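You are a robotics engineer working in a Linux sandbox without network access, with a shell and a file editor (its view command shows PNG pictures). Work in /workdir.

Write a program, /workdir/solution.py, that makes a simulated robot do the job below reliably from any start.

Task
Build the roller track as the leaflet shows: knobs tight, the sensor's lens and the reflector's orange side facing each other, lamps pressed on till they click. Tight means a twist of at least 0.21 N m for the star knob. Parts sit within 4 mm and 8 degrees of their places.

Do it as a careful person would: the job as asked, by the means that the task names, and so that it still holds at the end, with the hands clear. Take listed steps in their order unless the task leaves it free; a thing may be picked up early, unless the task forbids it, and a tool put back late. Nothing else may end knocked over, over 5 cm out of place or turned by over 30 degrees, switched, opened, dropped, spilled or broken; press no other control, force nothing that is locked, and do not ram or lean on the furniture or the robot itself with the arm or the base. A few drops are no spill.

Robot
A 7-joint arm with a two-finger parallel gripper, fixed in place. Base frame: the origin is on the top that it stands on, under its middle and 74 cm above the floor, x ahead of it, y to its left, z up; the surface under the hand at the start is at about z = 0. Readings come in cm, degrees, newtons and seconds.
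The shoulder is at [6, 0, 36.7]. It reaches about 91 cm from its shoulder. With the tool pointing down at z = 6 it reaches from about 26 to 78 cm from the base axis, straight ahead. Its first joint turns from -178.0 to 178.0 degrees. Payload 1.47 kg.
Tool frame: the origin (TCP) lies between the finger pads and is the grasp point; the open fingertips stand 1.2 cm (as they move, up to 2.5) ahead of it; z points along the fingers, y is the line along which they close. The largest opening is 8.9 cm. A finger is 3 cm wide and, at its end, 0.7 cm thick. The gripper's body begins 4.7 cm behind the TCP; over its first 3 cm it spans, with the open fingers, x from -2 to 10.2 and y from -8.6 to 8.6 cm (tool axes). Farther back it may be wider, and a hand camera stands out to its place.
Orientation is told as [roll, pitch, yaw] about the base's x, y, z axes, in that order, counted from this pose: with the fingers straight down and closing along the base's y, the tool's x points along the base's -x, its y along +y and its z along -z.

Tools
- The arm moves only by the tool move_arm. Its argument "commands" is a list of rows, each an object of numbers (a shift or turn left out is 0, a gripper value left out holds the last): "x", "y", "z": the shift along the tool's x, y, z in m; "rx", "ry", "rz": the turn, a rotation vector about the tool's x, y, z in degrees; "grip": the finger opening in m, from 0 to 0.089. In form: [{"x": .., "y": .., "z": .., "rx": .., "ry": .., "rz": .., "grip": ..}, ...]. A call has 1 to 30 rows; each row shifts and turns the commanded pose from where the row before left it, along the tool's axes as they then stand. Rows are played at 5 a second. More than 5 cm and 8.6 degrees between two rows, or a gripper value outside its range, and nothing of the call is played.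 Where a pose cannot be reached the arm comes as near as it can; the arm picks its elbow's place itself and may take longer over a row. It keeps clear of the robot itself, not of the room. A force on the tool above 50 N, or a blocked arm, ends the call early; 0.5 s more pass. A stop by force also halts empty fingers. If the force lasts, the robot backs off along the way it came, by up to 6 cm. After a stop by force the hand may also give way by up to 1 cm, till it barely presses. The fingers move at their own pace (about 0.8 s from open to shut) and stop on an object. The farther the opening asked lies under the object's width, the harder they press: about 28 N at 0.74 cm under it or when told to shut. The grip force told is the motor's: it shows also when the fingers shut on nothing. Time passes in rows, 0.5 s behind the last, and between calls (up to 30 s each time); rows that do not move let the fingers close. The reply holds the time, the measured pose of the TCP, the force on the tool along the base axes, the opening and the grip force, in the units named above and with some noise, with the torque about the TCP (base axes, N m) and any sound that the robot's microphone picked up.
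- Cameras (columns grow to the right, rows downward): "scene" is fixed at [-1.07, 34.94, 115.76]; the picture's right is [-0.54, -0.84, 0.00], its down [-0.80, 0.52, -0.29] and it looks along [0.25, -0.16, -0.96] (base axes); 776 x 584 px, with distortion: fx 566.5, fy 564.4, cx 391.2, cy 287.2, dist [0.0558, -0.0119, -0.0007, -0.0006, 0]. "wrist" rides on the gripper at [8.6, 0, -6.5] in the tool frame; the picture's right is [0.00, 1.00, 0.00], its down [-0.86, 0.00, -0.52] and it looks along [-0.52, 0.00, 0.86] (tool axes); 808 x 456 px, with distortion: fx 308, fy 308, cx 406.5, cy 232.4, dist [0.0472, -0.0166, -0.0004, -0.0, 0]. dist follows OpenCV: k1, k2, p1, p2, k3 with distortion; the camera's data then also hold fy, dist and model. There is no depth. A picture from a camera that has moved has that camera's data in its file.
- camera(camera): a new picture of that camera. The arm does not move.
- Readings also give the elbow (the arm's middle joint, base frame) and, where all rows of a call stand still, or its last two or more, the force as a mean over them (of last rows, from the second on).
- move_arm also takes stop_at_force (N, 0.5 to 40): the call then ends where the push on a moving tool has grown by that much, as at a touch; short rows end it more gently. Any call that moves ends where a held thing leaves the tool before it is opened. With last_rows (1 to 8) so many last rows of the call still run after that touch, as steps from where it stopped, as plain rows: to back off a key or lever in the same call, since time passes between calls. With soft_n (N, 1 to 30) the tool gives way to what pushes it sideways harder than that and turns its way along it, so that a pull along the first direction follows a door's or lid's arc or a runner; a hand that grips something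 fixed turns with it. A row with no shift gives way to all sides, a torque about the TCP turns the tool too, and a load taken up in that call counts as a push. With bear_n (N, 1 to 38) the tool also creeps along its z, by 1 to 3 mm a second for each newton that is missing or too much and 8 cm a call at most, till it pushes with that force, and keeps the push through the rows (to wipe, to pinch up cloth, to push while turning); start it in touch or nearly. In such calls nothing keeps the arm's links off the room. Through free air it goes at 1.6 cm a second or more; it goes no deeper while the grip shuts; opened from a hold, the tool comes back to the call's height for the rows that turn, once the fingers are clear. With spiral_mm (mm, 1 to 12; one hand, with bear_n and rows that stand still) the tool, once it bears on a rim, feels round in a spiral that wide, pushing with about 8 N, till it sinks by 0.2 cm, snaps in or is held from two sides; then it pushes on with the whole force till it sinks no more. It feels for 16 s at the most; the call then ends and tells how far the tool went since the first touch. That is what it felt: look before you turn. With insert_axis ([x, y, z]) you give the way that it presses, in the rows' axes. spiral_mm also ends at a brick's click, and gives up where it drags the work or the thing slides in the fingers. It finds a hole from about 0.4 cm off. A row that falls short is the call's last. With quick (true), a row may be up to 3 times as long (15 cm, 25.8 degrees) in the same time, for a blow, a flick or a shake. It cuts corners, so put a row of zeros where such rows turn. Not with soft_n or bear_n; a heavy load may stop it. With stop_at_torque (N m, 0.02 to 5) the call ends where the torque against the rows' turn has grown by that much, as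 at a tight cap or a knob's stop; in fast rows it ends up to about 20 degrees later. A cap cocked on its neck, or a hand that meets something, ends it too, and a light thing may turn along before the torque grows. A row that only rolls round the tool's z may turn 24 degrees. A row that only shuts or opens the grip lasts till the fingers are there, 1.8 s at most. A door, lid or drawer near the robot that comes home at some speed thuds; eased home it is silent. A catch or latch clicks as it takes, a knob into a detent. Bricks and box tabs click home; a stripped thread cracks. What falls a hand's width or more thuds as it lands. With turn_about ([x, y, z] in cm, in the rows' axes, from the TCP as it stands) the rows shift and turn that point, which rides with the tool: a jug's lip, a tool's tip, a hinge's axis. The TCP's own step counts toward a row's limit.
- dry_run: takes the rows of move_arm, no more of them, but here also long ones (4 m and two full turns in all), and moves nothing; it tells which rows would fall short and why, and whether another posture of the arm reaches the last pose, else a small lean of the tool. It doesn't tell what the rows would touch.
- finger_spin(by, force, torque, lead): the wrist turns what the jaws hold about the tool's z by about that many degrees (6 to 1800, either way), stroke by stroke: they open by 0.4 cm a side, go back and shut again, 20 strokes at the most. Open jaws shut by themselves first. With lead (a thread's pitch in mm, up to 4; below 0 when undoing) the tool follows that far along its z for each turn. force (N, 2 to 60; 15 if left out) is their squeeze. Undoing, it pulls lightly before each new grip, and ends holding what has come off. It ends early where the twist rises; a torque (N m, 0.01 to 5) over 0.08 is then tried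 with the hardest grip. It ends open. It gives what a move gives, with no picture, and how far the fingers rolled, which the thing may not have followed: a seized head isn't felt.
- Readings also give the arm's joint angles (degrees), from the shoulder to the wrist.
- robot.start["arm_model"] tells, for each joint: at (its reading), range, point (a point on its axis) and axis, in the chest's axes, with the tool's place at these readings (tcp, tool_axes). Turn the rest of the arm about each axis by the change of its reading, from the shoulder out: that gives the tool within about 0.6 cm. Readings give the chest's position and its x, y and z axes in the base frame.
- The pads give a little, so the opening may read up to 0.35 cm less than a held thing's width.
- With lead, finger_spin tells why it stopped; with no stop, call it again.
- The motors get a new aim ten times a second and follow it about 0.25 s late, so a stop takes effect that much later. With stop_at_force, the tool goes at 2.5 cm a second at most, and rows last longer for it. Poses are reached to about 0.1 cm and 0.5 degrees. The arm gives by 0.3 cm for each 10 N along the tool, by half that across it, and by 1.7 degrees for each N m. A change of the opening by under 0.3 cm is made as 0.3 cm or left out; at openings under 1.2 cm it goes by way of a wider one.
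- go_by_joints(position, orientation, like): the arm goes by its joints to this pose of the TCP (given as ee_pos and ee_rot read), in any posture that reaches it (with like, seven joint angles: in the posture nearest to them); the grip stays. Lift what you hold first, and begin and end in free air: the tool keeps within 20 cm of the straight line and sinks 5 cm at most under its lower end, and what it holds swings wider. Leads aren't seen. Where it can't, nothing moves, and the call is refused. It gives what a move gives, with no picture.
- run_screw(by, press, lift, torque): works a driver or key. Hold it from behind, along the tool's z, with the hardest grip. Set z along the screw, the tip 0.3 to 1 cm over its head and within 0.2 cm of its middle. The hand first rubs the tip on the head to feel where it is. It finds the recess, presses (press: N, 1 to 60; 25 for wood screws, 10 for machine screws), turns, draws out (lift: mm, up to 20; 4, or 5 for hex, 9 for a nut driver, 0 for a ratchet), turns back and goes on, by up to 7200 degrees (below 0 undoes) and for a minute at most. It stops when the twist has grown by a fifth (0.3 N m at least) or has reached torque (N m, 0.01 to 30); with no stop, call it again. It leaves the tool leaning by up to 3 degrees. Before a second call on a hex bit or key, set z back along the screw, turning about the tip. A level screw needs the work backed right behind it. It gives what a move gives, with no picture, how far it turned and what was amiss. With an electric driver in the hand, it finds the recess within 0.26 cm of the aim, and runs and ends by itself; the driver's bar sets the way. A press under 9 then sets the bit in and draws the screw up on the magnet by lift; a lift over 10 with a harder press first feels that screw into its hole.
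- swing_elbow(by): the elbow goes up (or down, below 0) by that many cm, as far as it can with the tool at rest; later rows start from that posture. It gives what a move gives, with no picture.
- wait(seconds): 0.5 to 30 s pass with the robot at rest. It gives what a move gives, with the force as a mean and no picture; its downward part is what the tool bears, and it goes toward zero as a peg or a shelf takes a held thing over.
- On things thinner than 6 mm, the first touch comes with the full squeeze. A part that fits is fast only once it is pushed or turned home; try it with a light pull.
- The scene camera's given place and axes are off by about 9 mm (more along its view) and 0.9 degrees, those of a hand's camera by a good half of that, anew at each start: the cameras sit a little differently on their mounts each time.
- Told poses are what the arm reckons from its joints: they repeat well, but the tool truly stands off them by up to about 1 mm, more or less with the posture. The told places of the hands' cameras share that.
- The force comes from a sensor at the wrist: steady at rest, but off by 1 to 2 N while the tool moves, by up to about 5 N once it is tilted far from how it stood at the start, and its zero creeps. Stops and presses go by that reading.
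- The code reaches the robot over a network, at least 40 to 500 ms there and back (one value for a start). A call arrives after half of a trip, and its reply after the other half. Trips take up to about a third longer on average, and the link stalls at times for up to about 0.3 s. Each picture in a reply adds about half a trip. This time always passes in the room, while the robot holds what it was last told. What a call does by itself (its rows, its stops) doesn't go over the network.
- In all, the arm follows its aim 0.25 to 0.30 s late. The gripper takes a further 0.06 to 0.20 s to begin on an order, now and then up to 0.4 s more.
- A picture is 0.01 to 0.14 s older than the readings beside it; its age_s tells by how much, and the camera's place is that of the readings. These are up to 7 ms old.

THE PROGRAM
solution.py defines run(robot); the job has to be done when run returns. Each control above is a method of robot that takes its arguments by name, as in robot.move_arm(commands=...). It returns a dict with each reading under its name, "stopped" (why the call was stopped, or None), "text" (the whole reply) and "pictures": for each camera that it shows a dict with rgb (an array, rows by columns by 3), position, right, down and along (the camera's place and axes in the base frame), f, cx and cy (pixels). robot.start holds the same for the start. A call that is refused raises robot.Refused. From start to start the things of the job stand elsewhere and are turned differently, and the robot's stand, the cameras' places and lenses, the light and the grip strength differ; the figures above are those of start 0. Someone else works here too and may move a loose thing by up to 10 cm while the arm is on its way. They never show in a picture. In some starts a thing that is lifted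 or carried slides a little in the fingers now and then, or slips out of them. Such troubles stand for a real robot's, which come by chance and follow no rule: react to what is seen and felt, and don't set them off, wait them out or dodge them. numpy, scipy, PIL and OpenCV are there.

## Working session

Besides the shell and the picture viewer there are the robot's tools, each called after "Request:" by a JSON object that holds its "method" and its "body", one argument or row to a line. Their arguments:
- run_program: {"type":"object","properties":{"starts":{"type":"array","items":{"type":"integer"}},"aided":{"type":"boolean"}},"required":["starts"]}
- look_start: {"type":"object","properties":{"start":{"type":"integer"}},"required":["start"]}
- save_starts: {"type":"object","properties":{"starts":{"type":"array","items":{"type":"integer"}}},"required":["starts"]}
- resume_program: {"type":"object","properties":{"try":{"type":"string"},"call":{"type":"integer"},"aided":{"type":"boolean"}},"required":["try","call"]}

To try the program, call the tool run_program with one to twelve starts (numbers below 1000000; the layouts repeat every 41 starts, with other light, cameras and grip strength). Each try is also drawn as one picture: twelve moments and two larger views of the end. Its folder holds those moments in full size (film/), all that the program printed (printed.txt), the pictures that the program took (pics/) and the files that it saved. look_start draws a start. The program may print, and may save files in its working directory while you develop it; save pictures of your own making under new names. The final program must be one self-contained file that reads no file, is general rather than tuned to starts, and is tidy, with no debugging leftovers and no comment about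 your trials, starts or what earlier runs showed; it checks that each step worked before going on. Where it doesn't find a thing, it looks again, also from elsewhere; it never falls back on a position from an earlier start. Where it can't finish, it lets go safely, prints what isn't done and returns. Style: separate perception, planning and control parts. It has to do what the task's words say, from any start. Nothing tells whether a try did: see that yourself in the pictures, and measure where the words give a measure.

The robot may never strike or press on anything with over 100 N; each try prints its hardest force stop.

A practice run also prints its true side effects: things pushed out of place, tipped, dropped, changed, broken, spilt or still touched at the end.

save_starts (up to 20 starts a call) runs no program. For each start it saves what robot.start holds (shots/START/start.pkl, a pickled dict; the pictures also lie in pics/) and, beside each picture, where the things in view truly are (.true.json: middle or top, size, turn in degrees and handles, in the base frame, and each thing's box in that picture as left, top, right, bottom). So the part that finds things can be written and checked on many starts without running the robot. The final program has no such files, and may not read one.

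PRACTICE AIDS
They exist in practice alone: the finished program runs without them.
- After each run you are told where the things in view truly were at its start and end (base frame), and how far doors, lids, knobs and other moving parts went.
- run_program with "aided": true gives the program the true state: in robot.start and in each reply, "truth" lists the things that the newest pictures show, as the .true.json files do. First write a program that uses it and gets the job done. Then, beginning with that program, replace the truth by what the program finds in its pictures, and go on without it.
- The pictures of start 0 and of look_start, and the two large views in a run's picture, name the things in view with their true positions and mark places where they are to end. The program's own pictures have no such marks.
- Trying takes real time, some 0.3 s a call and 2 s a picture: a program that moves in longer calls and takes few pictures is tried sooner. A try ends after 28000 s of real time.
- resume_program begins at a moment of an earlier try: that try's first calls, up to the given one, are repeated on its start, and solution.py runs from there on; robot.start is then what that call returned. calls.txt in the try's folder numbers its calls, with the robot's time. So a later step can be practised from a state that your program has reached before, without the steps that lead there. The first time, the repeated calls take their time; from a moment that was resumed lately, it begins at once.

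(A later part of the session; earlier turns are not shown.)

```bash
cd /workdir && cat src/a_head.py src/b_geometry.py src/c_shapes.py
```

```text
"""Builds the roller track that the leaflet shows.

Parts of this file: geometry and the shapes of the kit; perception (pictures to poses);
planning (grips, views and free paths); control (the arm); the job itself.
Lengths are in cm. A pose is a 4 x 4 matrix in the robot's base frame.
"""
import functools
import itertools
import re

import cv2
import numpy as np
from scipy import ndimage
from scipy.spatial.transform import Rotation


# ======================================================================================
# Geometry
# ======================================================================================

X, Y, Z = np.eye(3)


def unit(v):
    return v / (np.linalg.norm(v, axis=-1, keepdims=True) + 1e-12)


def spin(axis, degrees):
    """Rotation matrices about coordinate axis 0, 1 or 2."""
    angle = np.radians(degrees)
    i, j = (axis + 1) % 3, (axis + 2) % 3
    matrix = np.zeros(np.shape(angle) + (3, 3))
    matrix[..., axis, axis] = 1
    matrix[..., i, i] = matrix[..., j, j] = np.cos(angle)
    matrix[..., j, i] = np.sin(angle)
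    matrix[..., i, j] = -np.sin(angle)
    return matrix


def pose(position=(0, 0, 0), rotation=np.eye(3)):
    matrix = np.eye(4)
    matrix[:3, :3], matrix[:3, 3] = rotation, position
    return matrix


def turned(axis, degrees):
    return pose(rotation=spin(axis, degrees))


def flat_pose(x, y, yaw, z=0.0):
    return pose((x, y, z), spin(2, yaw))


def inverse(matrix):
    return pose(-matrix[:3, :3].T @ matrix[:3, 3], matrix[:3, :3].T)


def apply(matrix, points):
    return np.asarray(points, float) @ matrix[:3, :3].T + matrix[:3, 3]


def shifted(matrix, by):
    return pose(matrix[:3, 3] + by, matrix[:3, :3])


def nudged(matrix, step):
    """The pose shifted by step[:3] and turned about its origin by the vector step[3:] (rad)."""
    return pose(matrix[:3, 3] + step[:3], Rotation.from_rotvec(step[3:]).as_matrix() @ matrix[:3, :3])


def difference(a, b):
    """The step that nudges pose a into pose b."""
    return np.r_[b[:3, 3] - a[:3, 3], Rotation.from_matrix(b[:3, :3] @ a[:3, :3].T).as_rotvec()]


def apart(a, b):
    """Distance (cm) and angle (degrees) between two poses."""
    step = difference(a, b)
    return np.linalg.norm(step[:3]), np.degrees(np.linalg.norm(step[3:]))


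def between(a, b, shift=1.0, angle=5.0):
    """Poses on the straight way from a (left out) to b, at most shift and angle apart."""
    step = difference(a, b)
    far, turn = apart(a, b)
    count = int(max(1, np.ceil(far / shift), np.ceil(turn / angle)))
    return [nudged(a, step * (i + 1) / count) for i in range(count)]


def angle_between(a, b):
    return np.degrees(np.arccos(np.clip(unit(a) @ unit(b), -1, 1)))


def heading(v):
    return np.degrees(np.arctan2(v[1], v[0]))


def wrapped(degrees):
    return (degrees + 180) % 360 - 180


def aligning(a, b):
    """The smallest rotation that takes direction a to direction b."""
    axis = np.cross(a, b)
    return Rotation.from_rotvec(unit(axis) * np.arctan2(np.linalg.norm(axis), a @ b)).as_matrix()


class Solid:
    """A union of painted boxes and cylinders; a cylinder's axis is its own z."""

    def __init__(self, round_, centre, axes, half, paint):
        self.round, self.centre, self.axes, self.half, self.paint = round_, centre, axes, half, paint

    def fields(self):
        return self.round, self.centre, self.axes, self.half, self.paint

    def __len__(self):
        return len(self.round)

    def __add__(self, other):
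        return union([self, other])

    def __getitem__(self, which):
        return Solid(*(field[which] for field in self.fields()))

    def at(self, matrix):
        return Solid(self.round, apply(matrix, self.centre), matrix[:3, :3] @ self.axes, self.half, self.paint)

    def bounds(self):
        """Lower and upper corners of a box along the axes around each piece."""
        boxy = np.einsum('nij,nj->ni', np.abs(self.axes), self.half)
        along = np.abs(self.axes[:, :, 2])
        rounded = along * self.half[:, 2:] + np.sqrt(np.clip(1 - along ** 2, 0, 1)) * self.half[:, :1]
        reach = np.where(self.round[:, None], rounded, boxy)
        return self.centre - reach, self.centre + reach

    def distance(self, points, limit=3.0):
        """Signed distance of each point from the surface, capped at limit (one or one a point)."""
        flat = points.reshape(-1, 3)
        result = np.broadcast_to(limit, points.shape[:-1]).astype(float).ravel()
        low, high = self.bounds()
        margin = result.max()
        close = ((low - margin < flat.max(0)) & (high + margin > flat.min(0))).all(1)
        for i in np.nonzero(close)[0]:
            near = np.nonzero(((flat > low[i] - margin) & (flat < high[i] + margin)).all(1))[0]
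            local = np.abs((flat[near] - self.centre[i]) @ self.axes[i])
            if self.round[i]:
                out = np.c_[np.hypot(local[:, 0], local[:, 1]), local[:, 2]] - self.half[i, 1:]
            else:
                out = local - self.half[i]
            gap = np.sqrt((np.maximum(out, 0) ** 2).sum(1)) + np.minimum(out.max(1), 0)
            result[near] = np.minimum(result[near], gap)
        return result.reshape(points.shape[:-1])

    def cast(self, eye, rays):
        """Where unit rays from eye first hit: depth (inf if not), piece (-1 if not), normal."""
        depth, piece, normal = np.full(len(rays), np.inf), np.full(len(rays), -1), np.zeros_like(rays)
        offset = self.centre - eye
        reach = (self.half ** 2).sum(1)
        span = (offset ** 2).sum(1)
        along = offset @ rays.T
        i, k = np.nonzero((span < reach)[:, None] | ((along > 0) & ((span - reach)[:, None] < along ** 2)))
        if not len(i):
            return depth, piece, normal
        start = -np.einsum('ni,nij->nj', offset, self.axes)[i]
        way = np.einsum('ni,nij->nj', rays[k], self.axes[i])
        way[np.abs(way) < 1e-9] = 1e-9
        middle, spread = -start / way, self.half[i] / np.abs(way)
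        enter, leave = middle - spread, middle + spread
        tube = self.round[i]
        a = (way[tube, :2] ** 2).sum(1)
        b = (start[tube, :2] * way[tube, :2]).sum(1) / a
        root = b * b - ((start[tube, :2] ** 2).sum(1) - self.half[i[tube], 0] ** 2) / a
        root = np.sign(root) * np.sqrt(np.abs(root))
        enter[tube, :2], leave[tube, :2] = (-b - root)[:, None], (-b + root)[:, None]
        first = enter.max(1)
        hits = np.nonzero((first < leave.min(1)) & (first > 0))[0]
        hits = hits[np.argsort(first[hits], kind='stable')]
        hits = hits[np.unique(k[hits], return_index=True)[1]]
        face = enter[hits].argmax(1)
        local = -np.eye(3)[face] * np.sign(way[hits])
        side = tube[hits] & (face < 2)
        local[side] = unit((start[hits] + first[hits, None] * way[hits])[side] * (1, 1, 0))
        depth[k[hits]], piece[k[hits]] = first[hits], i[hits]
        normal[k[hits]] = np.einsum('nij,nj->ni', self.axes[i[hits]], local)
        return depth, piece, normal

    def outline(self, eye, spacing):
        """Points and tangents on all edges, and on the cylinders' flanks as seen from eye."""
        points, tangents = [], []
        for tube, centre, axes, half in zip(self.round, self.centre, self.axes, self.half):
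            if tube:
                count = int(max(8, 2 * np.pi * half[0] / spacing))
                ring = spin(2, np.arange(count) * 360 / count)
                local = [ring[:, :, 0] * half[0] + end * half[2] * Z for end in (-1, 1)]
                way = [ring[:, :, 1]] * 2
                seen_from = (eye - centre) @ axes
                spread = np.degrees(np.arccos(min(1, half[0] / (np.hypot(*seen_from[:2]) + 1e-9))))
                steps = spaced(half[2], spacing)[:, None] * Z
                for side in (-1, 1):
                    local.append(spin(2, heading(seen_from) + side * spread)[:, 0] * half[0] + steps)
                    way.append(np.broadcast_to(Z, steps.shape))
            else:
                local, way = [], []
                for axis in range(3):
                    steps = spaced(half[axis], spacing)[:, None] * np.eye(3)[axis]
                    corners = np.roll([(0, 1, 1), (0, 1, -1), (0, -1, 1), (0, -1, -1)], axis, 1) * half
                    local.append((corners[:, None] + steps).reshape(-1, 3))
                    way.append(np.broadcast_to(np.eye(3)[axis], local[-1].shape))
            points.append(np.concatenate(local) @ axes.T + centre)
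            tangents.append(np.concatenate(way) @ axes.T)
        return np.concatenate(points), np.concatenate(tangents)

    def skin(self, spacing):
        """Points on the outer surface, with their normals and paints."""
        points, normals, paints = [], [], []
        for tube, centre, axes, half, paint in zip(*self.fields()):
            local, out = [], []
            steps = [np.linspace(-h, h, int(np.ceil(2 * h / spacing)) + 1) for h in half]
            if tube:
                count = int(max(8, 2 * np.pi * half[0] / spacing))
                ring = spin(2, np.arange(count) * 360 / count)[:, :, 0]
                local.append((ring * half[0] + steps[2][:, None, None] * Z).reshape(-1, 3))
                out.append(np.tile(ring, (len(steps[2]), 1)))
            for axis in ((2,) if tube else range(3)):
                for side in (-1, 1):
                    grid = [[side * half[i]] if i == axis else steps[i] for i in range(3)]
                    face = np.stack(np.meshgrid(*grid), -1).reshape(-1, 3)
                    local.append(face[np.hypot(face[:, 0], face[:, 1]) < half[0]] if tube else face)
                    out.append(np.broadcast_to(side * np.eye(3)[axis], local[-1].shape))
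            points.append(np.concatenate(local) @ axes.T + centre)
            normals.append(np.concatenate(out) @ axes.T)
            paints.append(np.full(len(points[-1]), paint))
        points, normals, paints = map(np.concatenate, (points, normals, paints))
        outer = self.distance(points + 0.02 * normals) > 0.01
        return points[outer], normals[outer], paints[outer]


def spaced(half, spacing):
    count = int(max(1, round(2 * half / spacing)))
    return ((np.arange(count) + 0.5) / count * 2 - 1) * half


def union(solids):
    return Solid(*(np.concatenate(field) for field in zip(*(solid.fields() for solid in solids))))


def box(xs, ys, zs, paint):
    ends = np.array([xs, ys, zs], float)
    half = np.abs(ends[:, 1] - ends[:, 0]) / 2
    return Solid(np.array([False]), ends.mean(1)[None], np.eye(3)[None], half[None], np.array([paint]))


def rod(radius, zs, paint, at=(0, 0)):
    centre = np.array([[at[0], at[1], np.mean(zs)]], float)
    half = np.array([[radius, radius, abs(zs[1] - zs[0]) / 2]])
    return Solid(np.array([True]), centre, np.eye(3)[None], half, np.array([paint]))


def around(middle, half):
    return middle - half, middle + half


# ======================================================================================
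# The shapes of the kit, its holders and the hand
# ======================================================================================

BLUE, CYAN, YELLOW, ORANGE, RED, GREEN, WOOD, PAPER, BLACK, WHITE, METAL, PLAIN, BRIGHT, SHINY = range(14)

# The frame's x points to the lamp's side, its y from the end stop to the first roller.
FRAME_TOP = 6.2
ROLLER_SLOTS = 17.85 - 4.6 * np.arange(8)
STOP_SLOT = -18.55
STUDS = [(x, y) for x in (10.0, -10.0) for y in (15.2, -11.8)]
STUD_TOP = 7.3
SOCKET_X, SOCKET_Y = 12.55, -4.0
POST, POST_SEAT = (13.7, 6.0), 11.2
RAIL_PLATE = 0.3
RACK_SLOTS = 4.18 * np.arange(8) - 16.0
RACK_STOP, RACK_FLOOR, RACK_AXLE = 16.7, 0.8, 2.4
BOARD_TOP = 1.2
PEGS = [(-12.0 + 7.5 * i, 3.0) for i in range(4)]
HOLDERS = [(-11.5, -3.0), (-4.5, -3.0)]
LAMP_HEIGHT = 3.5


def socket_shape(x, y, zs, paint):
    walls = []
    for side in (-1, 1):
        walls.append(box((x + side * 0.58, x + side * 1.25), around(y, 1.25), zs, paint))
        walls.append(box(around(x, 0.58), (y + side * 0.58, y + side * 1.25), zs, paint))
    return union(walls)


def frame_shape():
    pieces = []
    cuts = [-20.45, *around(STOP_SLOT, 0.28)]
    cuts += [edge for slot in ROLLER_SLOTS[::-1] for edge in around(slot, 0.6)] + [20.45]
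    length = around(0, 20.45)
    for side in (-1, 1):
        strip = (7.8 * side, 9.0 * side)
        pieces += [box(strip, cuts[i:i + 2], (5.0, FRAME_TOP), BLUE) for i in range(0, len(cuts), 2)]
        pieces += [box(strip, (cuts[2], 20.45), (3.7, 5.0), BLUE), box(strip, cuts[:2], (3.0, 5.0), BLUE),
                   box(strip, (cuts[2], -17.0), (3.0, 3.7), BLUE), box(strip, (-20.45, -17.0), (2.5, 3.0), BLUE),
                   box((9.0 * side, 11.3 * side), length, (4.2, FRAME_TOP), BLUE),
                   box((9.0 * side, 9.8 * side), length, (0.3, 4.2), BLUE),
                   box((9.0 * side, 12.0 * side), length, (0.0, 0.3), BLUE),
                   socket_shape(SOCKET_X * side, SOCKET_Y, (3.7, FRAME_TOP), BLUE)]
    pieces += [box((-9.0, 9.0), around(y, 0.97), (0.0, 2.15), METAL) for y in (-15.0, 0.0, 15.0)]
    pieces += [rod(0.3, (FRAME_TOP, STUD_TOP), METAL, stud) for stud in STUDS]
    pieces += [box((11.3, 15.6), around(POST[1], 2.0), (5.2, FRAME_TOP), BLUE),
               rod(0.75, (FRAME_TOP, 10.2), BLACK, POST), rod(1.86, (10.2, POST_SEAT), BLACK, POST),
               rod(0.9, (POST_SEAT, POST_SEAT + 0.65), BLACK, POST)]
    return union(pieces)


def rack_shape():
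    cuts = [-18.0] + [edge for slot in RACK_SLOTS for edge in around(slot, 0.55)] + [RACK_STOP - 0.4]
    pieces = [box((-18.0, 18.1), (-9.45, 9.45), (0, RACK_FLOOR), WOOD)]
    for side in (-1, 1):
        wall = (7.65 * side, 9.45 * side)
        pieces += [box(cuts[i:i + 2], wall, (2.1, 3.0), WOOD) for i in range(0, len(cuts), 2)]
        pieces += [box((cuts[0], cuts[-1]), wall, (RACK_FLOOR, 2.1), WOOD),
                   box((15.3, cuts[-1]), (4.9 * side, 7.65 * side), (RACK_FLOOR, 3.0), WOOD),
                   box((17.1, 18.1), (4.9 * side, 9.45 * side), (RACK_FLOOR, 3.0), WOOD)]
    return union(pieces)


def board_shape():
    pieces = [box((-15.0, 15.0), (-5.5, 5.5), (0, BOARD_TOP), WOOD)]
    pieces += [rod(0.27, (BOARD_TOP, 2.1), WOOD, peg) for peg in PEGS]
    pieces += [socket_shape(x, y, (BOARD_TOP, 2.8), WOOD) for x, y in HOLDERS]
    return union(pieces)


def roller_shape(paint):
    return union([rod(1.25, (-7.15, 7.15), paint), rod(0.3, (-8.8, 8.8), METAL),
                  rod(1.22, (7.15, 7.3), BLACK), rod(1.22, (-7.3, -7.15), BLACK)])


def stop_shape():
    stripes = (-3.5, -2.45, -1.05, 1.05, 2.45, 3.5)
    return union([box((-0.2, 0.2), (-8.8, 8.8), stripes[i:i + 2], WHITE if i % 2 else RED) for i in range(5)])


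def rail_shape():
    """The origin lies on the underside, midway between the holes; the wall is on the +x side."""
    holes = [rod(0.5, (-0.01, RAIL_PLATE + 0.01), PLAIN, (0, y)) for y in (-13.5, 13.5)]
    return union([box((-1.25, 1.95), (-18.7, 18.7), (0, RAIL_PLATE), YELLOW),
                  box((1.95, 2.25), (-18.7, 18.7), (0, 2.37), YELLOW), *holes])


def hand_tip(opening):
    """How far the fingertips stand ahead of the TCP."""
    return np.sqrt(5.5 ** 2 - (opening / 2 - 0.9) ** 2) - 3.0


def finger_shapes(opening, grow=0.0):
    tip, pieces = hand_tip(opening), []
    for side in (-1, 1):
        def across(near, far):
            return side * (opening / 2 + near - grow), side * (opening / 2 + far + grow)
        pieces += [box(around(0, 1.55 + grow), across(0, 0.65), (tip - 4.0, tip + grow), BLACK),
                   box(around(0, 0.95 + grow), across(0.65, 1.2), (tip - 4.0, tip - 0.85 + grow), BLACK),
                   box(around(0, 1.4 + grow), across(0.2, 1.7), (tip - 7.0, tip - 4.0 + grow), BLACK),
                   box(around(0, 1.1 + grow), across(1.7, 4.5), (tip - 8.5, tip - 5.0 + grow), BLACK)]
    return union(pieces)


PALM = union([box((-2.0, 2.8), (-5.2, 5.2), (-7.7, -4.7), BLACK), box((-3.75, 3.75), (-5.2, 5.2), (-16.0, -7.7), WHITE),
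              box((-5.8, -3.3), (-2.5, 2.5), (-12.0, -8.0), BLACK), box((7.2, 10.9), (-1.4, 1.4), (-10.0, -6.3), BLACK),
              box((3.75, 9.0), (-1.4, 1.4), (-16.0, -9.0), BLACK), box((-1.5, 1.5), (-6.5, -3.8), (-18.0, -15.0), BLACK),
              rod(4.0, (-25.0, -16.0), WHITE)])
FRAME, RACK, BOARD = frame_shape(), rack_shape(), board_shape()
PEDESTAL = union([box((-15.0, 13.9), (-13.1, 21.3), (6.7, 10.1), BLACK), rod(13.0, (0.0, 6.7), BLACK),
                  rod(4.0, (10.1, 120.0), BLACK, (-11.0, 17.0))])
LEAFLET = (box((0.0, 0.3), (-21.0, 21.0), (0.0, 30.2), PAPER).at(pose((0, 0, 0.3), spin(1, 30)))
           + box((0.5, 17.0), (-21.0, 21.0), (0.0, 0.4), BLACK))
WALL = box((41.5, 60.0), (-150.0, 150.0), (0.0, 200.0), PLAIN)



class Kind:
    """A kind of part: its shape, the ways it can rest, and the paints by which it is spotted.

    A round part turns into itself about its own z; a long one has a bar (half width, half length,
    heights of its middle) by which it is spotted, and lies along y in its rests.
    """

    def __init__(self, name, count, shape, cues, rests, round_=False, bar=None):
        self.name, self.count, self.shape, self.cues, self.round, self.bar = name, count, shape, cues, round_, bar
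        low, high = shape.bounds()
        self.middle, self.size = (low.min(0) + high.max(0)) / 2, high.max(0) - low.min(0)
        self.points, self.normals, self.paints = shape.skin(0.9 if bar else 0.55)
        self.rests = [self.resting(rotation) for rotation in rests]

    def resting(self, rotation):
        """The pose with these axes whose middle lies over the origin and whose foot is on the ground."""
        middle = rotation @ self.middle
        return pose((-middle[0], -middle[1], -self.foot(pose(rotation=rotation))), rotation)

    def foot(self, place):
        return self.shape.at(place).bounds()[0][:, 2].min()


def head_on_stem(*head):
    return union([box(around(0, 0.48), around(0, 0.48), (0, 4.85), METAL), *head])


def lamp_shape(paint, top):
    return union([rod(1.86, (0, 0.8), BLACK), rod(1.84, (0.8, LAMP_HEIGHT), paint), top])


UPRIGHT, LYING, UPSIDE_DOWN = np.eye(3), spin(0, 90), spin(0, 180)
ON_A_SIDE = [LYING @ spin(2, turn) for turn in (0, 90, 180, 270)]

STEEL_ROLLER = Kind('steel roller', 6, roller_shape(METAL), [SHINY], [LYING], True, (1.25, 7.3, (1.25, 2.4)))
BRAKE_ROLLER = Kind('brake roller', 2, roller_shape(ORANGE), [ORANGE], [LYING], True, (1.25, 7.2, (1.25, 2.4)))
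END_STOP = Kind('end stop', 1, stop_shape(), [RED], [UPRIGHT, spin(1, 90)], bar=(0.6, 8.8, (0.4, 4.3, 7.0)))
RAIL = Kind('guide rail', 2, rail_shape(), [YELLOW], [UPRIGHT, spin(1, 90), spin(1, 212)], bar=(1.7, 18.7, (0.8,)))
KNOB = Kind('star knob', 4, rod(0.81, (0, 2.58), BLACK) + rod(1.48, (2.58, 3.87), BLACK), [BLACK],
            [UPRIGHT, LYING, UPSIDE_DOWN], True)
SENSOR = Kind('sensor', 1, head_on_stem(box(around(0, 1.06), around(0, 0.98), (4.85, 8.0), CYAN),
                                        rod(0.6, (1.06, 1.2), RED).at(pose((0, 0, 6.4), spin(1, 90)))),
              [CYAN], [UPRIGHT, *ON_A_SIDE, UPSIDE_DOWN])
REFLECTOR = Kind('reflector', 1, head_on_stem(box(around(0, 0.57), around(0, 1.58), (4.85, 8.0), WHITE),
                                              box((0.57, 0.61), around(0, 1.4), (5.02, 7.82), ORANGE)),
                 [ORANGE, BRIGHT], [UPRIGHT, *ON_A_SIDE, UPSIDE_DOWN])
GREEN_LAMP = Kind('green lamp', 1, lamp_shape(GREEN, rod(0.9, (LAMP_HEIGHT, LAMP_HEIGHT + 0.6), BLACK)), [GREEN],
                  [UPRIGHT, LYING, UPSIDE_DOWN], True)
RED_LAMP = Kind('red lamp', 1, lamp_shape(RED, rod(1.86, (LAMP_HEIGHT, LAMP_HEIGHT + 0.15), BLACK)), [RED],
                [UPRIGHT, LYING, UPSIDE_DOWN], True)
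KINDS = [RAIL, BRAKE_ROLLER, END_STOP, STEEL_ROLLER, GREEN_LAMP, SENSOR, RED_LAMP, REFLECTOR, KNOB]
```

```bash
cd /workdir && cat src/d_vision.py
```

```text
# ======================================================================================
# Perception: pictures, colours and the fitting of shapes to edges
# ======================================================================================

# Paint: hue (degrees), its tolerance, least and greatest saturation.
COLOURS = {BLUE: (221, 16, 0.30, 2), CYAN: (202, 10, 0.40, 2), YELLOW: (45, 9, 0.56, 2),
           ORANGE: (22, 9, 0.66, 2), RED: (1, 12, 0.48, 2), GREEN: (133, 22, 0.48, 2), WOOD: (32, 9, 0.26, 0.66)}


def ramp(value, zero, one):
    return np.clip((value - zero) / (one - zero), 0, 1)


def sample(image, pixels):
    """Values of an image at pixel positions given in an array of any shape."""
    flat = pixels.reshape(-1, 2).astype(np.float32)
    rows = -(-len(flat) // 1024)
    grid = np.resize(flat, (rows, 1024, 2))
    values = cv2.remap(image, grid, None, cv2.INTER_LINEAR, borderMode=cv2.BORDER_REPLICATE)
    return values.reshape(rows * 1024, -1)[:len(flat)].reshape(pixels.shape[:-1] + image.shape[2:])


class Camera:
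    """What is learnt about a camera: how it truly sits, and how the grey table looks in it."""

    def __init__(self):
        self.mount = np.eye(4)
        self.grey = None
        self.calibrated = False

    def balance(self, pictures):
        pixels = np.concatenate([cv2.blur(rgb, (5, 5))[::4, ::4].reshape(-1, 3) for rgb in pictures]) + 1.0
        pixels = pixels[pixels.mean(1) > 0.6 * np.median(pixels)]
        tint = np.log(pixels / pixels.mean(1, keepdims=True))
        centre = np.zeros(3)
        for reach in (0.25, 0.12, 0.06, 0.04):
            close = np.linalg.norm(tint - centre, axis=1) < reach
            centre = np.median(tint[close], axis=0)
        self.grey = np.median(pixels[close], axis=0)


class View:
    """One picture, with the pose that it was taken from."""

    def __init__(self, picture, camera, tool=None, opening=None):
        self.rgb, self.camera, self.tool, self.opening = np.ascontiguousarray(picture['rgb']), camera, tool, opening
        axes = Rotation.from_matrix(np.array([picture['right'], picture['down'], picture['along']]).T)
        self.told = pose(picture['position'], axes.as_matrix())
        self.slack = np.zeros(6)
        self.focal = np.array([picture['f'], picture.get('fy', picture['f'])])
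        self.middle = np.array([picture['cx'], picture['cy']])
        self.bend = np.array(picture.get('dist', np.zeros(5)), float)
        self.size = np.array(self.rgb.shape[1::-1])
        self.maps = {}
        self.depth = self.behind = None
        self.update()

    def update(self):
        self.pose = nudged(self.told @ self.camera.mount, self.slack)
        self.eye = self.pose[:3, 3]

    def project(self, points):
        local = (points - self.eye) @ self.pose[:3, :3]
        depth = np.maximum(local[..., 2], 1e-3)
        x, y = local[..., 0] / depth, local[..., 1] / depth
        square = np.minimum(x * x + y * y, 2.8)
        k1, k2, p1, p2, k3 = self.bend
        scale = 1 + square * (k1 + square * (k2 + square * k3))
        skew = np.where(square < 2.8, 1.0, 0.0)
        return self.middle + self.focal * np.stack([x * scale + skew * (2 * p1 * x * y + p2 * (square + 2 * x * x)),
                                                    y * scale + skew * (2 * p2 * x * y + p1 * (square + 2 * y * y))], -1)

    def rays(self, pixels):
        matrix = np.array([[self.focal[0], 0, self.middle[0]], [0, self.focal[1], self.middle[1]], [0, 0, 1]])
        flat = cv2.undistortPoints(np.array(pixels, float).reshape(-1, 1, 2), matrix, self.bend).reshape(-1, 2)
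        return unit(np.c_[flat, np.ones(len(flat))]) @ self.pose[:3, :3].T

    def shows(self, pixels, border=3):
        """Whether pixels lie in the picture; before calibration, the fingers' corner is left out."""
        inside = ((pixels > border) & (pixels < self.size - 1 - border)).all(-1)
        if self.tool is not None and not self.camera.calibrated:
            inside &= (pixels[..., 1] < 0.55 * self.size[1]) | (np.abs(pixels[..., 0] / self.size[0] - 0.5) < 0.07)
        return inside

    def fingers(self, grow=0.12):
        if self.tool is None or not self.camera.calibrated:
            return FRAME[:0]
        return finger_shapes(self.opening, grow).at(nudged(self.tool, np.r_[self.slack[:3], 0, 0, 0]))

    def image(self):
        """The picture, slightly smoothed, in units of the table's grey."""
        if 'image' not in self.maps:
            self.maps['image'] = cv2.GaussianBlur((self.rgb / self.camera.grey).astype(np.float32), (0, 0), 0.7)
        return self.maps['image']

    def likeness(self, paint):
        """For each pixel, how well its colour goes with a paint, from 0 to 1."""
        if 'hsv' not in self.maps:
            self.maps['hsv'] = cv2.cvtColor(self.image(), cv2.COLOR_RGB2HSV)
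        if paint not in self.maps:
            hue, saturation, value = cv2.split(self.maps['hsv'])
            saturation = saturation * value / (value + 0.04)
            if paint in COLOURS:
                middle, spread, low, high = COLOURS[paint]
                like = (ramp(np.abs(wrapped(hue - middle)), spread + 3, spread - 3)
                        * ramp(saturation, low - 0.07, low + 0.07) * ramp(saturation, high + 0.07, high - 0.07)
                        * ramp(value, 0.08, 0.18))
            elif paint == BLACK:
                like = ramp(value, 0.62, 0.38) * ramp(saturation * value, 0.17, 0.09)
            elif paint == WHITE:
                like = ramp(saturation, 0.36, 0.2) * ramp(value, 0.3, 0.5)
            elif paint == PAPER:
                red, _, blue = cv2.split(cv2.blur(self.image(), (3, 3)))
                warmth = (red - blue) / (value + 0.05)
                like = ramp(warmth, 0.005, 0.04) * ramp(warmth, 0.22, 0.15)
            elif paint == BRIGHT:
                usual = cv2.medianBlur(np.clip(value * 100, 1, 255).astype(np.uint8), int(4000 / self.eye[2]) | 1) / 100
                like = ramp(value / np.maximum(usual, 0.95 * np.median(value)), 1.08, 1.25) * ramp(saturation, 0.3, 0.18)
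            elif paint == SHINY:
                size = 0.3 * self.focal[0] / self.eye[2]
                change = np.hypot(*np.gradient(cv2.GaussianBlur(np.log(value + 0.1), (0, 0), size / 2))) * size
                like = ramp(cv2.GaussianBlur(change, (0, 0), size), 0.04, 0.14) * ramp(saturation * value, 0.25, 0.12)
            else:
                like = np.ones_like(value)
            self.maps[paint] = like.astype(np.float32)
        return self.maps[paint]

    def learn_backdrop(self, known):
        """Notes how far the known things are, and their paints, at every third pixel."""
        columns, rows = np.meshgrid(*(np.arange(1, size, 3) for size in self.size))
        solid = known + self.fingers(0.2)
        depth, piece, _ = solid.cast(self.eye, self.rays(np.stack([columns, rows], -1)))
        self.depth = ndimage.minimum_filter(depth.reshape(rows.shape), 2)
        self.behind = np.where(piece < 0, PLAIN, solid.paint[piece]).reshape(rows.shape)

    def testimony(self, points, paint):
        """How much the view has to say on whether points bear a paint, and what it says."""
        if ('telling', paint) not in self.maps:
            alike = [PAPER, paint] + ([METAL, BLACK] if paint in (BRIGHT, SHINY) else [])
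            self.maps['telling', paint] = ~ndimage.maximum_filter(np.isin(self.behind, alike), 3)
        pixels = self.project(points)
        column, row = np.moveaxis(np.clip(pixels // 3, 0, np.array(self.depth.shape[::-1]) - 1).astype(int), -1, 0)
        weight = (self.shows(pixels) & self.maps['telling', paint][row, column]
                  & (np.linalg.norm(points - self.eye, axis=-1) < self.depth[row, column] + 0.6))
        return weight, sample(self.likeness(paint), pixels)


class Contour:
    """The edges of a solid that a view should show, and where the picture has them."""

    def __init__(self, solid, view, others=None, gap=4.0, fingers=None):
        self.view = view
        scale = np.linalg.norm(solid.centre - view.eye, axis=1).mean() / view.focal[0]
        points, tangents = solid.outline(view.eye, gap * scale)
        keep = view.shows(view.project(points))
        points, tangents = points[keep], tangents[keep]
        rays = unit(points - view.eye)
        depth = np.linalg.norm(points - view.eye, axis=1)
        across = np.cross(rays, tangents)
        fingers = view.fingers() if fingers is None else fingers
        scene = union([solid, fingers] + ([] if others is None else [others]))
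        keep = (solid.cast(view.eye, rays)[0] > depth - 0.06) & (np.linalg.norm(across, axis=1) > 0.25)
        keep &= scene[len(solid):].cast(view.eye, rays)[0] > depth - 0.5
        points, tangents, rays, depth, across = (a[keep] for a in (points, tangents, rays, depth, unit(across)))
        sides = []
        for sign in (-1, 1):
            beside = unit(rays + sign * across * 1.6 / view.focal[0])
            far, piece, normal = scene.cast(view.eye, beside)
            hit = view.eye + beside * np.minimum(far, 1e3)[:, None]
            sides.append((piece, normal, hit, np.where(piece < 0, PLAIN, scene.paint[piece])))
        (piece_a, normal_a, hit_a, paint_a), (piece_b, normal_b, hit_b, paint_b) = sides
        own = np.stack([(piece >= 0) & (piece < len(solid)) for piece in (piece_a, piece_b)], 1)
        on_finger = np.stack([(piece >= len(solid)) & (piece < len(solid) + len(fingers))
                              for piece in (piece_a, piece_b)], 1).any(1)
        crease = ((normal_a * normal_b).sum(1) < 0.8) | (np.abs(((hit_a - hit_b) * normal_a).sum(1)) > 0.25)
        border = (paint_a != paint_b) | ~own.all(1)
        keep = own.any(1) & (border | crease) & ~(on_finger & (paint_a == paint_b))
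        self.points, self.border, self.own = points[keep], border[keep], own[keep]
        self.paints = np.stack([paint_a, paint_b], 1)[keep]
        self.pixels = view.project(self.points)
        self.along = unit(view.project(self.points + 0.01 * tangents[keep]) - self.pixels)
        self.normal = self.along[:, ::-1] * (1, -1)
        toward = view.project(self.points + 0.01 * across[keep]) - self.pixels
        self.normal *= np.sign((self.normal * toward).sum(1))[:, None]
        self.slope = np.stack([((view.project(self.points + 0.01 * axis) - self.pixels) * self.normal).sum(1) * 100
                               for axis in np.eye(3)], 1)

    def search(self, reach):
        """Offsets (pixels, along the normals) of the best edges within reach, and their quality."""
        if not len(self.points):
            return np.zeros(0), np.zeros(0)
        steps = np.arange(-np.ceil(reach) - 3, np.ceil(reach) + 4)
        line = self.pixels[:, None] + steps[:, None] * self.normal[:, None]
        colour = np.mean([sample(self.view.image(), line + aside * self.along[:, None])
                          for aside in (-1.5, 0, 1.5)], 0)
        change = colour[:, 2:] - colour[:, :-2]
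        light = change.mean(2, keepdims=True)
        size = np.sqrt(light[..., 0] ** 2 + 1.5 * ((change - light) ** 2).sum(2))
        before, here, after = size[:, 1:-3], size[:, 2:-2], size[:, 3:-1]
        strength = here / (colour[:, 3:-3].mean(2) + 0.15)
        quality = np.where((here >= before) & (here > after), ramp(strength, 0.04, 0.2) + 0.3 * np.minimum(strength, 1), 0)
        for paint in np.unique(self.paints):
            if paint < METAL:
                rows = (self.paints == paint).any(1)
                like = sample(self.view.likeness(paint), line[rows])
                for side, seen in enumerate((like[:, 1:-5], like[:, 5:-1])):
                    expected = (self.paints[rows, side] == paint)[:, None]
                    mine = self.own[rows, side][:, None]
                    quality[rows] *= np.where(expected, np.where(mine, 0.1 + 0.9 * seen, 0.6 + 0.4 * seen),
                                              1 - (0.4 if paint in (PAPER, BLACK, WHITE) else 0.75) * seen)
        best = (quality * np.exp(-(steps[3:-3] / reach) ** 2)).argmax(1)
        pick = np.arange(len(best)), best
        fine = 0.5 * (before[pick] - after[pick]) / (before[pick] - 2 * here[pick] + after[pick] - 1e-6)
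        return steps[3:-3][best] + np.clip(fine, -0.5, 0.5), np.minimum(quality[pick], 1)

    def rows(self, origin):
        """How the edges move along their normals when the solid is nudged about origin."""
        return np.c_[self.slope, np.cross(self.points - origin, self.slope)]


def robust_step(rows, offsets, weights, scale, stiffness, pull):
    """The step that best explains the offsets, held to pull by the stiffness matrix."""
    step = np.zeros(rows.shape[1])
    for widen in (2.0, 1.3, 1.0, 1.0):
        weight = weights / (1 + ((offsets - rows @ step) / (scale * widen)) ** 2) ** 2 / (4 * scale) ** 2
        normal = rows.T @ (rows * weight[:, None]) + stiffness
        step = np.linalg.solve(normal, rows.T @ (weight * offsets) + stiffness @ pull)
    return step, normal


def stiffness_of(shift, turn, axes=np.eye(3)):
    """Stiffness that lets a pose stray by about shift (cm) and turn (degrees) along the axes."""
    matrix = np.zeros((6, 6))
    matrix[:3, :3] = axes / (np.ones(3) * shift) ** 2 @ axes.T
    matrix[3:, 3:] = axes / np.radians(np.ones(3) * turn) ** 2 @ axes.T
    return matrix


def fit(shape, start, views, others, stiffness, reaches=(10, 6, 4, 2.5, 2), gap=4.0, pivot=None, anchor=None):
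    """Moves a shape from start onto its edges; gives the pose and the share of its border found."""
    middle = pose(shape.centre.mean(0) if pivot is None else pivot)
    here, anchor = start @ middle, (start if anchor is None else anchor) @ middle
    shape = shape.at(inverse(middle))
    found = 0.0
    for reach in reaches:
        contours = [Contour(shape.at(here), view, others, gap) for view in views]
        rows = np.concatenate([contour.rows(here[:3, 3]) for contour in contours])
        if len(rows) < 8:
            return start, 0.0
        border = np.concatenate([contour.border for contour in contours])
        offsets, quality = map(np.concatenate, zip(*(contour.search(reach) for contour in contours)))
        step, _ = robust_step(rows, offsets, quality * np.where(border, 1, 0.4), max(0.6, reach / 3), stiffness,
                              difference(here, anchor))
        here = nudged(here, step)
        found = (border * ramp(quality, 0.05, 0.4) * ramp(np.abs(offsets - rows @ step), 1.8, 0.8)).sum() / (border.sum() + 4)
    return here @ inverse(middle), found


def calibrate(frame, views, camera, reaches=(22, 16, 11, 8, 5, 4, 3, 2, 2)):
    """Finds the frame's pose and the camera's true seat together, from views of the frame."""
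    count = len(views)
    stiffness = np.zeros((12 + 6 * count,) * 2)
    stiffness[:6, :6] = stiffness_of((5, 5, 0.05), (0.03, 0.03, 10))
    stiffness[6:12, 6:12] = stiffness_of(0.6, 1.0)
    for reach in reaches:
        rows, offsets, weights = [], [], []
        for i, view in enumerate(views):
            contour = Contour(FRAME.at(frame), view, gap=5.0)
            offset, quality = contour.search(reach)
            block = np.zeros((len(offset), len(stiffness)))
            own = -contour.rows(view.eye)
            block[:, :6] = contour.rows(frame[:3, 3])
            block[:, 6:12] = np.c_[own[:, :3] @ view.told[:3, :3], own[:, 3:] @ view.told[:3, :3]]
            block[:, 12 + 6 * i:18 + 6 * i] = own
            stiffness[12 + 6 * i:18 + 6 * i, 12 + 6 * i:18 + 6 * i] = stiffness_of(0.05, 0.06)
            rows.append(block)
            offsets.append(offset)
            weights.append(quality * np.where(contour.border, 1, 0.3 if reach < 6 else 0))
        rows, offsets, weights = map(np.concatenate, (rows, offsets, weights))
        level = flat_pose(*frame[:2, 3], heading(frame[:3, 0]))
        pull = np.concatenate([difference(frame, level), difference(camera.mount, np.eye(4))]
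                              + [-view.slack for view in views])
        step, _ = robust_step(rows, offsets, weights, max(0.5, reach / 3), stiffness, pull)
        frame, camera.mount = nudged(frame, step[:6]), nudged(camera.mount, step[6:12])
        camera.calibrated = camera.calibrated or reach < 5
        for i, view in enumerate(views):
            view.slack = view.slack + step[12 + 6 * i:18 + 6 * i]
            view.update()
    return frame, (weights * (np.abs(offsets - rows @ step) < 1)).sum() / (weights.sum() + 1e-6)
```

```bash
cd /workdir && cat src/e_finding.py
```

```text
# ======================================================================================
# Perception: finding the frame, the holders and the parts
# ======================================================================================

CELL = 0.5


class Plot:
    """A level grid on which the evidence of several views is gathered."""

    def __init__(self, centre, half_x, half_y):
        self.centre = centre
        self.cells = np.stack(np.meshgrid(np.arange(-half_x, half_x, CELL), np.arange(-half_y, half_y, CELL), [0.0],
                                          indexing='ij'), -1)[:, :, 0]

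    def points(self, height):
        return apply(self.centre, self.cells + height * Z)

    def evidence(self, views, paint, height):
        """For each cell, the share of the views that show the paint there at this height."""
        points, seen, shown = self.points(height), 0.3, 0.0
        for view in views:
            weight, like = view.testimony(points, paint)
            seen, shown = seen + weight, shown + weight * like
        return shown / seen

    def best_matches(self, evidence, template, size, count, apart_by):
        """Flat poses where a template, a function of |x| and |y|, agrees best with the evidence."""
        steps = np.arange(-size, size + CELL / 2, CELL)
        offsets = np.stack(np.meshgrid(steps, steps, indexing='ij'), -1)
        yaws = np.arange(0, 180, 3.0)
        scores = []
        for yaw in yaws:
            kernel = template(*np.abs(np.moveaxis(offsets @ spin(2, yaw)[:2, :2], -1, 0))).astype(np.float32)
            scores.append(cv2.filter2D(evidence.astype(np.float32), -1, kernel / kernel[kernel > 0].sum(),
                                       borderType=cv2.BORDER_CONSTANT))
        best, turn, matches = np.max(scores, 0), np.argmax(scores, 0), []
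        for _ in range(count):
            cell = np.unravel_index(best.argmax(), best.shape)
            place = flat_pose(*self.cells[cell][:2], yaws[turn[cell]])
            matches.append((best[cell], self.centre @ place))
            best[(np.abs(apply(inverse(place), self.cells)[..., :2]) < apart_by).all(-1)] = -np.inf
        return matches


def spot_frame(views):
    """Roughly where the frame's two blue bars are, its x pointing away from the robot, and how sure that is."""
    plot = Plot(pose((30, 0, 0)), 55, 75)
    points, seen, blue = plot.points(5.5), 0.3, 0.0
    for view in views:
        pixels = view.project(points)
        seen, blue = seen + view.shows(pixels), blue + view.shows(pixels) * sample(view.likeness(BLUE), pixels)
    score, frame = plot.best_matches(np.sqrt(blue / seen), lambda x, y: np.where(
        (np.abs(x - 9.6) < 1.8) & (y < 20.5), 1, -0.4 * ((np.abs(x - 9.6) < 5) & (y < 24))), 28, 1, 1)[0]
    return (frame if frame[:3, 0] @ frame[:3, 3] > 0 else frame @ turned(2, 180)), score


def bar_template(half_x, half_y, rim=1.0):
    return lambda x, y: np.where((x < half_x) & (y < half_y), 1, -0.6 * ((x < half_x + rim) & (y < half_y + rim)))


def nearest_views(views, point, count):
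    """The views that show a point best."""
    def merit(view):
        hidden = view.fingers().cast(view.eye, unit(point - view.eye)[None])[1][0] >= 0
        return np.linalg.norm(point - view.eye) * (1.6 if hidden else 1)
    return sorted((view for view in views if view.shows(view.project(point), 10)), key=merit)[:count]


FLAT = stiffness_of((3, 3, 0.02), (0.05, 0.05, 15))


def find_leaflet(frame, views):
    """The leaflet stands beyond the lamp's side: it is where the warm paper ends at its borders."""
    border = [(y, z) for y in (-1, 1) for z in np.linspace(-0.9, 0.9, 12)]
    border = np.array(border + [(y, z) for z, y in border])
    sheet = pose(LEAFLET.centre[0], LEAFLET.axes[0])
    places = np.array([frame @ flat_pose(x, y, yaw)
                       for x in range(13, 31) for y in range(-12, 13) for yaw in range(-24, 25, 3)])
    views, score = nearest_views(views[::-1], apply(frame, (29, 0, 13)), 6), 0.0
    for sign in (1, -1):
        probes = apply(sheet, np.c_[np.zeros(len(border)), border * (LEAFLET.half[0, 1:] - 0.9 * sign)])
        points = places[:, None, :3, 3] + probes @ np.swapaxes(places[:, :3, :3], 1, 2)
        for view in views:
            pixels = view.project(points)
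            score = score + sign * ((sample(view.likeness(PAPER), pixels) - 0.5) * view.shows(pixels)).sum(1)
    return fit(LEAFLET[:1], places[np.argmax(score)], views, FRAME.at(frame), FLAT, (8, 5, 3), gap=8.0)


def find_holder(shape, half_x, half_y, wood, plot, views, others):
    """The pose of the rack or the board, from the evidence of wood."""
    fits = []
    for _, place in plot.best_matches(wood, bar_template(half_x, half_y, 2.5), half_x + 8, 1, 1):
        close = nearest_views(views, place[:3, 3], 4)
        fits += [fit(shape, place @ turned(2, turn), close, others, FLAT, (12, 8, 5, 3, 2), gap=6.0) for turn in (0, 180)]
    return max(fits, key=lambda found: found[1])


def agreement(kind, places, views):
    """For each pose of a part: how much its paints speak for it, and the share of them that is seen."""
    gain, total = np.zeros(len(places)), np.full(len(places), 1e-6)
    turns = np.swapaxes(places[:, :3, :3], 1, 2)
    for paint in np.unique(kind.paints):
        cue = {WHITE: BRIGHT, METAL: SHINY}.get(paint, paint)
        if cue in kind.cues or (cue < METAL and not kind.bar):
            points = places[:, None, :3, 3] + kind.points[kind.paints == paint] @ turns
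            normals = kind.normals[kind.paints == paint] @ turns
            for view in views:
                weight, like = view.testimony(points, cue)
                weight = weight * np.maximum((normals * unit(view.eye - points)).sum(-1), 0)
                gain += (weight * (like - (0.25 if cue == BRIGHT else 0.45))).sum(1)
                total += weight.sum(1)
    return gain, gain / total + 0.45


def clues(kind, plot, views, known):
    """Spots where the paints suggest a part of this kind, as flat poses, the likeliest first."""
    heights = kind.bar[2] if kind.bar else (1.4, 2.8) if kind.round else (1.0, 2.4, 6.4, 7.6)
    kept = []
    for cue in kind.cues:
        found = []
        for height in heights:
            evidence = plot.evidence(views, cue, height) * (known.distance(plot.points(height), 1.0) > 0.4)
            if kind.bar:
                matches = plot.best_matches(evidence, bar_template(*kind.bar[:2], 0.6), kind.bar[1] + 1.5,
                                            kind.count + 8, (2.5, 1.3 * kind.bar[1]))
            else:
                spots = ndimage.gaussian_filter(evidence, 1.8) - 0.8 * ndimage.gaussian_filter(evidence, 5)
                peaks = np.argwhere((spots == ndimage.maximum_filter(spots, 5)) & (spots > 0.05))
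                matches = [(2 * spots[i, j], plot.centre @ pose(plot.cells[i, j])) for i, j in peaks]
            found += [(strength, shifted(place, height * Z)) for strength, place in matches if strength > 0.12]
        for _, place in sorted(found, key=lambda clue: -clue[0]):
            if all(apart(place, other)[0] > 1.8 for other in kept):
                kept.append(place)
                yield place


def guesses(kind, clue, known):
    """Poses in which a part may rest at a clue; each group holds the shifts of one rest and turn."""
    spot = clue[:3, 3]
    below = spot[2] + 0.5 - known.cast(spot + 0.5 * Z, -Z[None])[0][0]
    shifts = [(x, y, 0) for x in np.arange(-1.2, 1.3, 0.6) for y in np.arange(-1.2, 1.3, 0.6)]
    for rest in kind.rests:
        level = apply(rest, kind.middle)[2]
        if kind.bar:
            turns, floors, hub = (0,) if kind.round else (0, 180), {0.0, max(0.0, spot[2] - level)}, np.zeros(3)
        else:
            turns = (0,) if kind.round and abs(rest[2, 2]) > 0.9 else range(0, 360, 20)
            floors, hub = {0.0, round(max(below, 0.0), 1)}, apply(rest, kind.middle if kind.round else 6.4 * Z) * (1, 1, 0)
        for floor, turn in itertools.product(floors, turns):
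            base = pose(spot * (1, 1, 0) + floor * Z, clue[:3, :3] @ spin(2, turn))
            yield [base @ shifted(rest, shift - hub) for shift in shifts]


def upright_about_axis(kind, place):
    """The like pose of a round part whose x points up as far as it can."""
    if not kind.round or abs(place[2, 2]) > 0.95:
        return place
    return place @ turned(2, heading(place[2, :2]))


def loose(kind, place):
    return stiffness_of(1.5, (20, 20, 0.1 if kind.round else 20), place[:3, :3])


def judged(kind, place, views, known, stiffness, reaches=(6, 4, 3, 2, 2)):
    """A part's pose fitted to the views, and how well they bear it out (0 to 1)."""
    place, edges = fit(kind.shape, place, views, known, stiffness, reaches, 4.0 if kind.bar else 2.5, kind.middle)
    paints = agreement(kind, place[None], views)[1][0]
    sunk = -min(kind.foot(place), known.distance(apply(place, kind.points), 0.5).min())
    return place, edges * ramp(paints, 0.15, 0.6) * ramp(sunk, 1.1, 0.5)


def settled(kind, place, score, views, known):
    """The level pose in place of a fitted one, if the views bear that out as well."""
    ups = [rest[2, :3] for rest in kind.rests]
    if kind.round and abs(place[2, 2]) < 0.7:
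        ups = [unit(place[2, :3] * (1, 1, 0))]
    up = place[:3, :3] @ min(ups, key=lambda own: angle_between(own, place[2, :3]))
    middle = apply(place, kind.middle)
    level = pose(middle, aligning(up, Z) @ place[:3, :3]) @ pose(-kind.middle)
    floors = np.array([0.0, RAIL_PLATE, RACK_FLOOR, RACK_AXLE - 1.25, BOARD_TOP])
    lift = min(floors - kind.foot(level), key=lambda rise: abs(rise) - 0.1 * (rise == -kind.foot(level)))
    if angle_between(up, Z) < 12 and abs(lift) < 0.35:
        level, level_score = judged(kind, shifted(level, lift * Z), views, known, FLAT, (3, 2, 2))
        if level_score > score - 0.05:
            return upright_about_axis(kind, level), level_score
    return upright_about_axis(kind, place), score


def recognise(kind, clue, views, known):
    """The best pose of a part at a clue, and its score."""
    views = nearest_views(views, clue[:3, 3], 5)
    groups = np.array(list(guesses(kind, clue, known)))
    gains, shares = (a.reshape(groups.shape[:2]) for a in agreement(kind, groups.reshape(-1, 4, 4), views))
    tried, fits = [], []
    for i in np.argsort(-gains.max(1)):
        best = gains[i].argmax()
        place = groups[i, best]
        if shares[i, best] > 0.3 and len(tried) < 4 and all(apart(place, other)[1] > 35 for other in tried):
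            tried.append(place)
            fits.append(judged(kind, place, views, known, loose(kind, place)))
    place, score = max(fits, key=lambda found: found[1], default=(None, 0.0))
    return settled(kind, place, score, views, known) if score > 0.2 else (None, 0.0)


def find_parts(kind, wanted, plot, views, known):
    """Up to so many poses of parts of a kind that the views show beside the known things."""
    sure, unsure = [], []
    for clue in itertools.islice(clues(kind, plot, views, known), 2 * wanted + 14):
        if known.distance(clue[None, :3, 3])[0] > 0:
            place, score = recognise(kind, clue, views, known)
            if score > 0.6:
                sure.append((place, score))
                known = known + kind.shape.at(place)
            elif score > 0.35:
                unsure.append((place, score))
        if len(sure) == wanted:
            break
    for place, score in sorted(unsure, key=lambda found: -found[1]):
        if len(sure) < wanted and np.mean(known.distance(apply(place, kind.points), 0.5) < 0.1) < 0.25:
            sure.append((place, score))
            known = known + kind.shape.at(place)
    return sure
```

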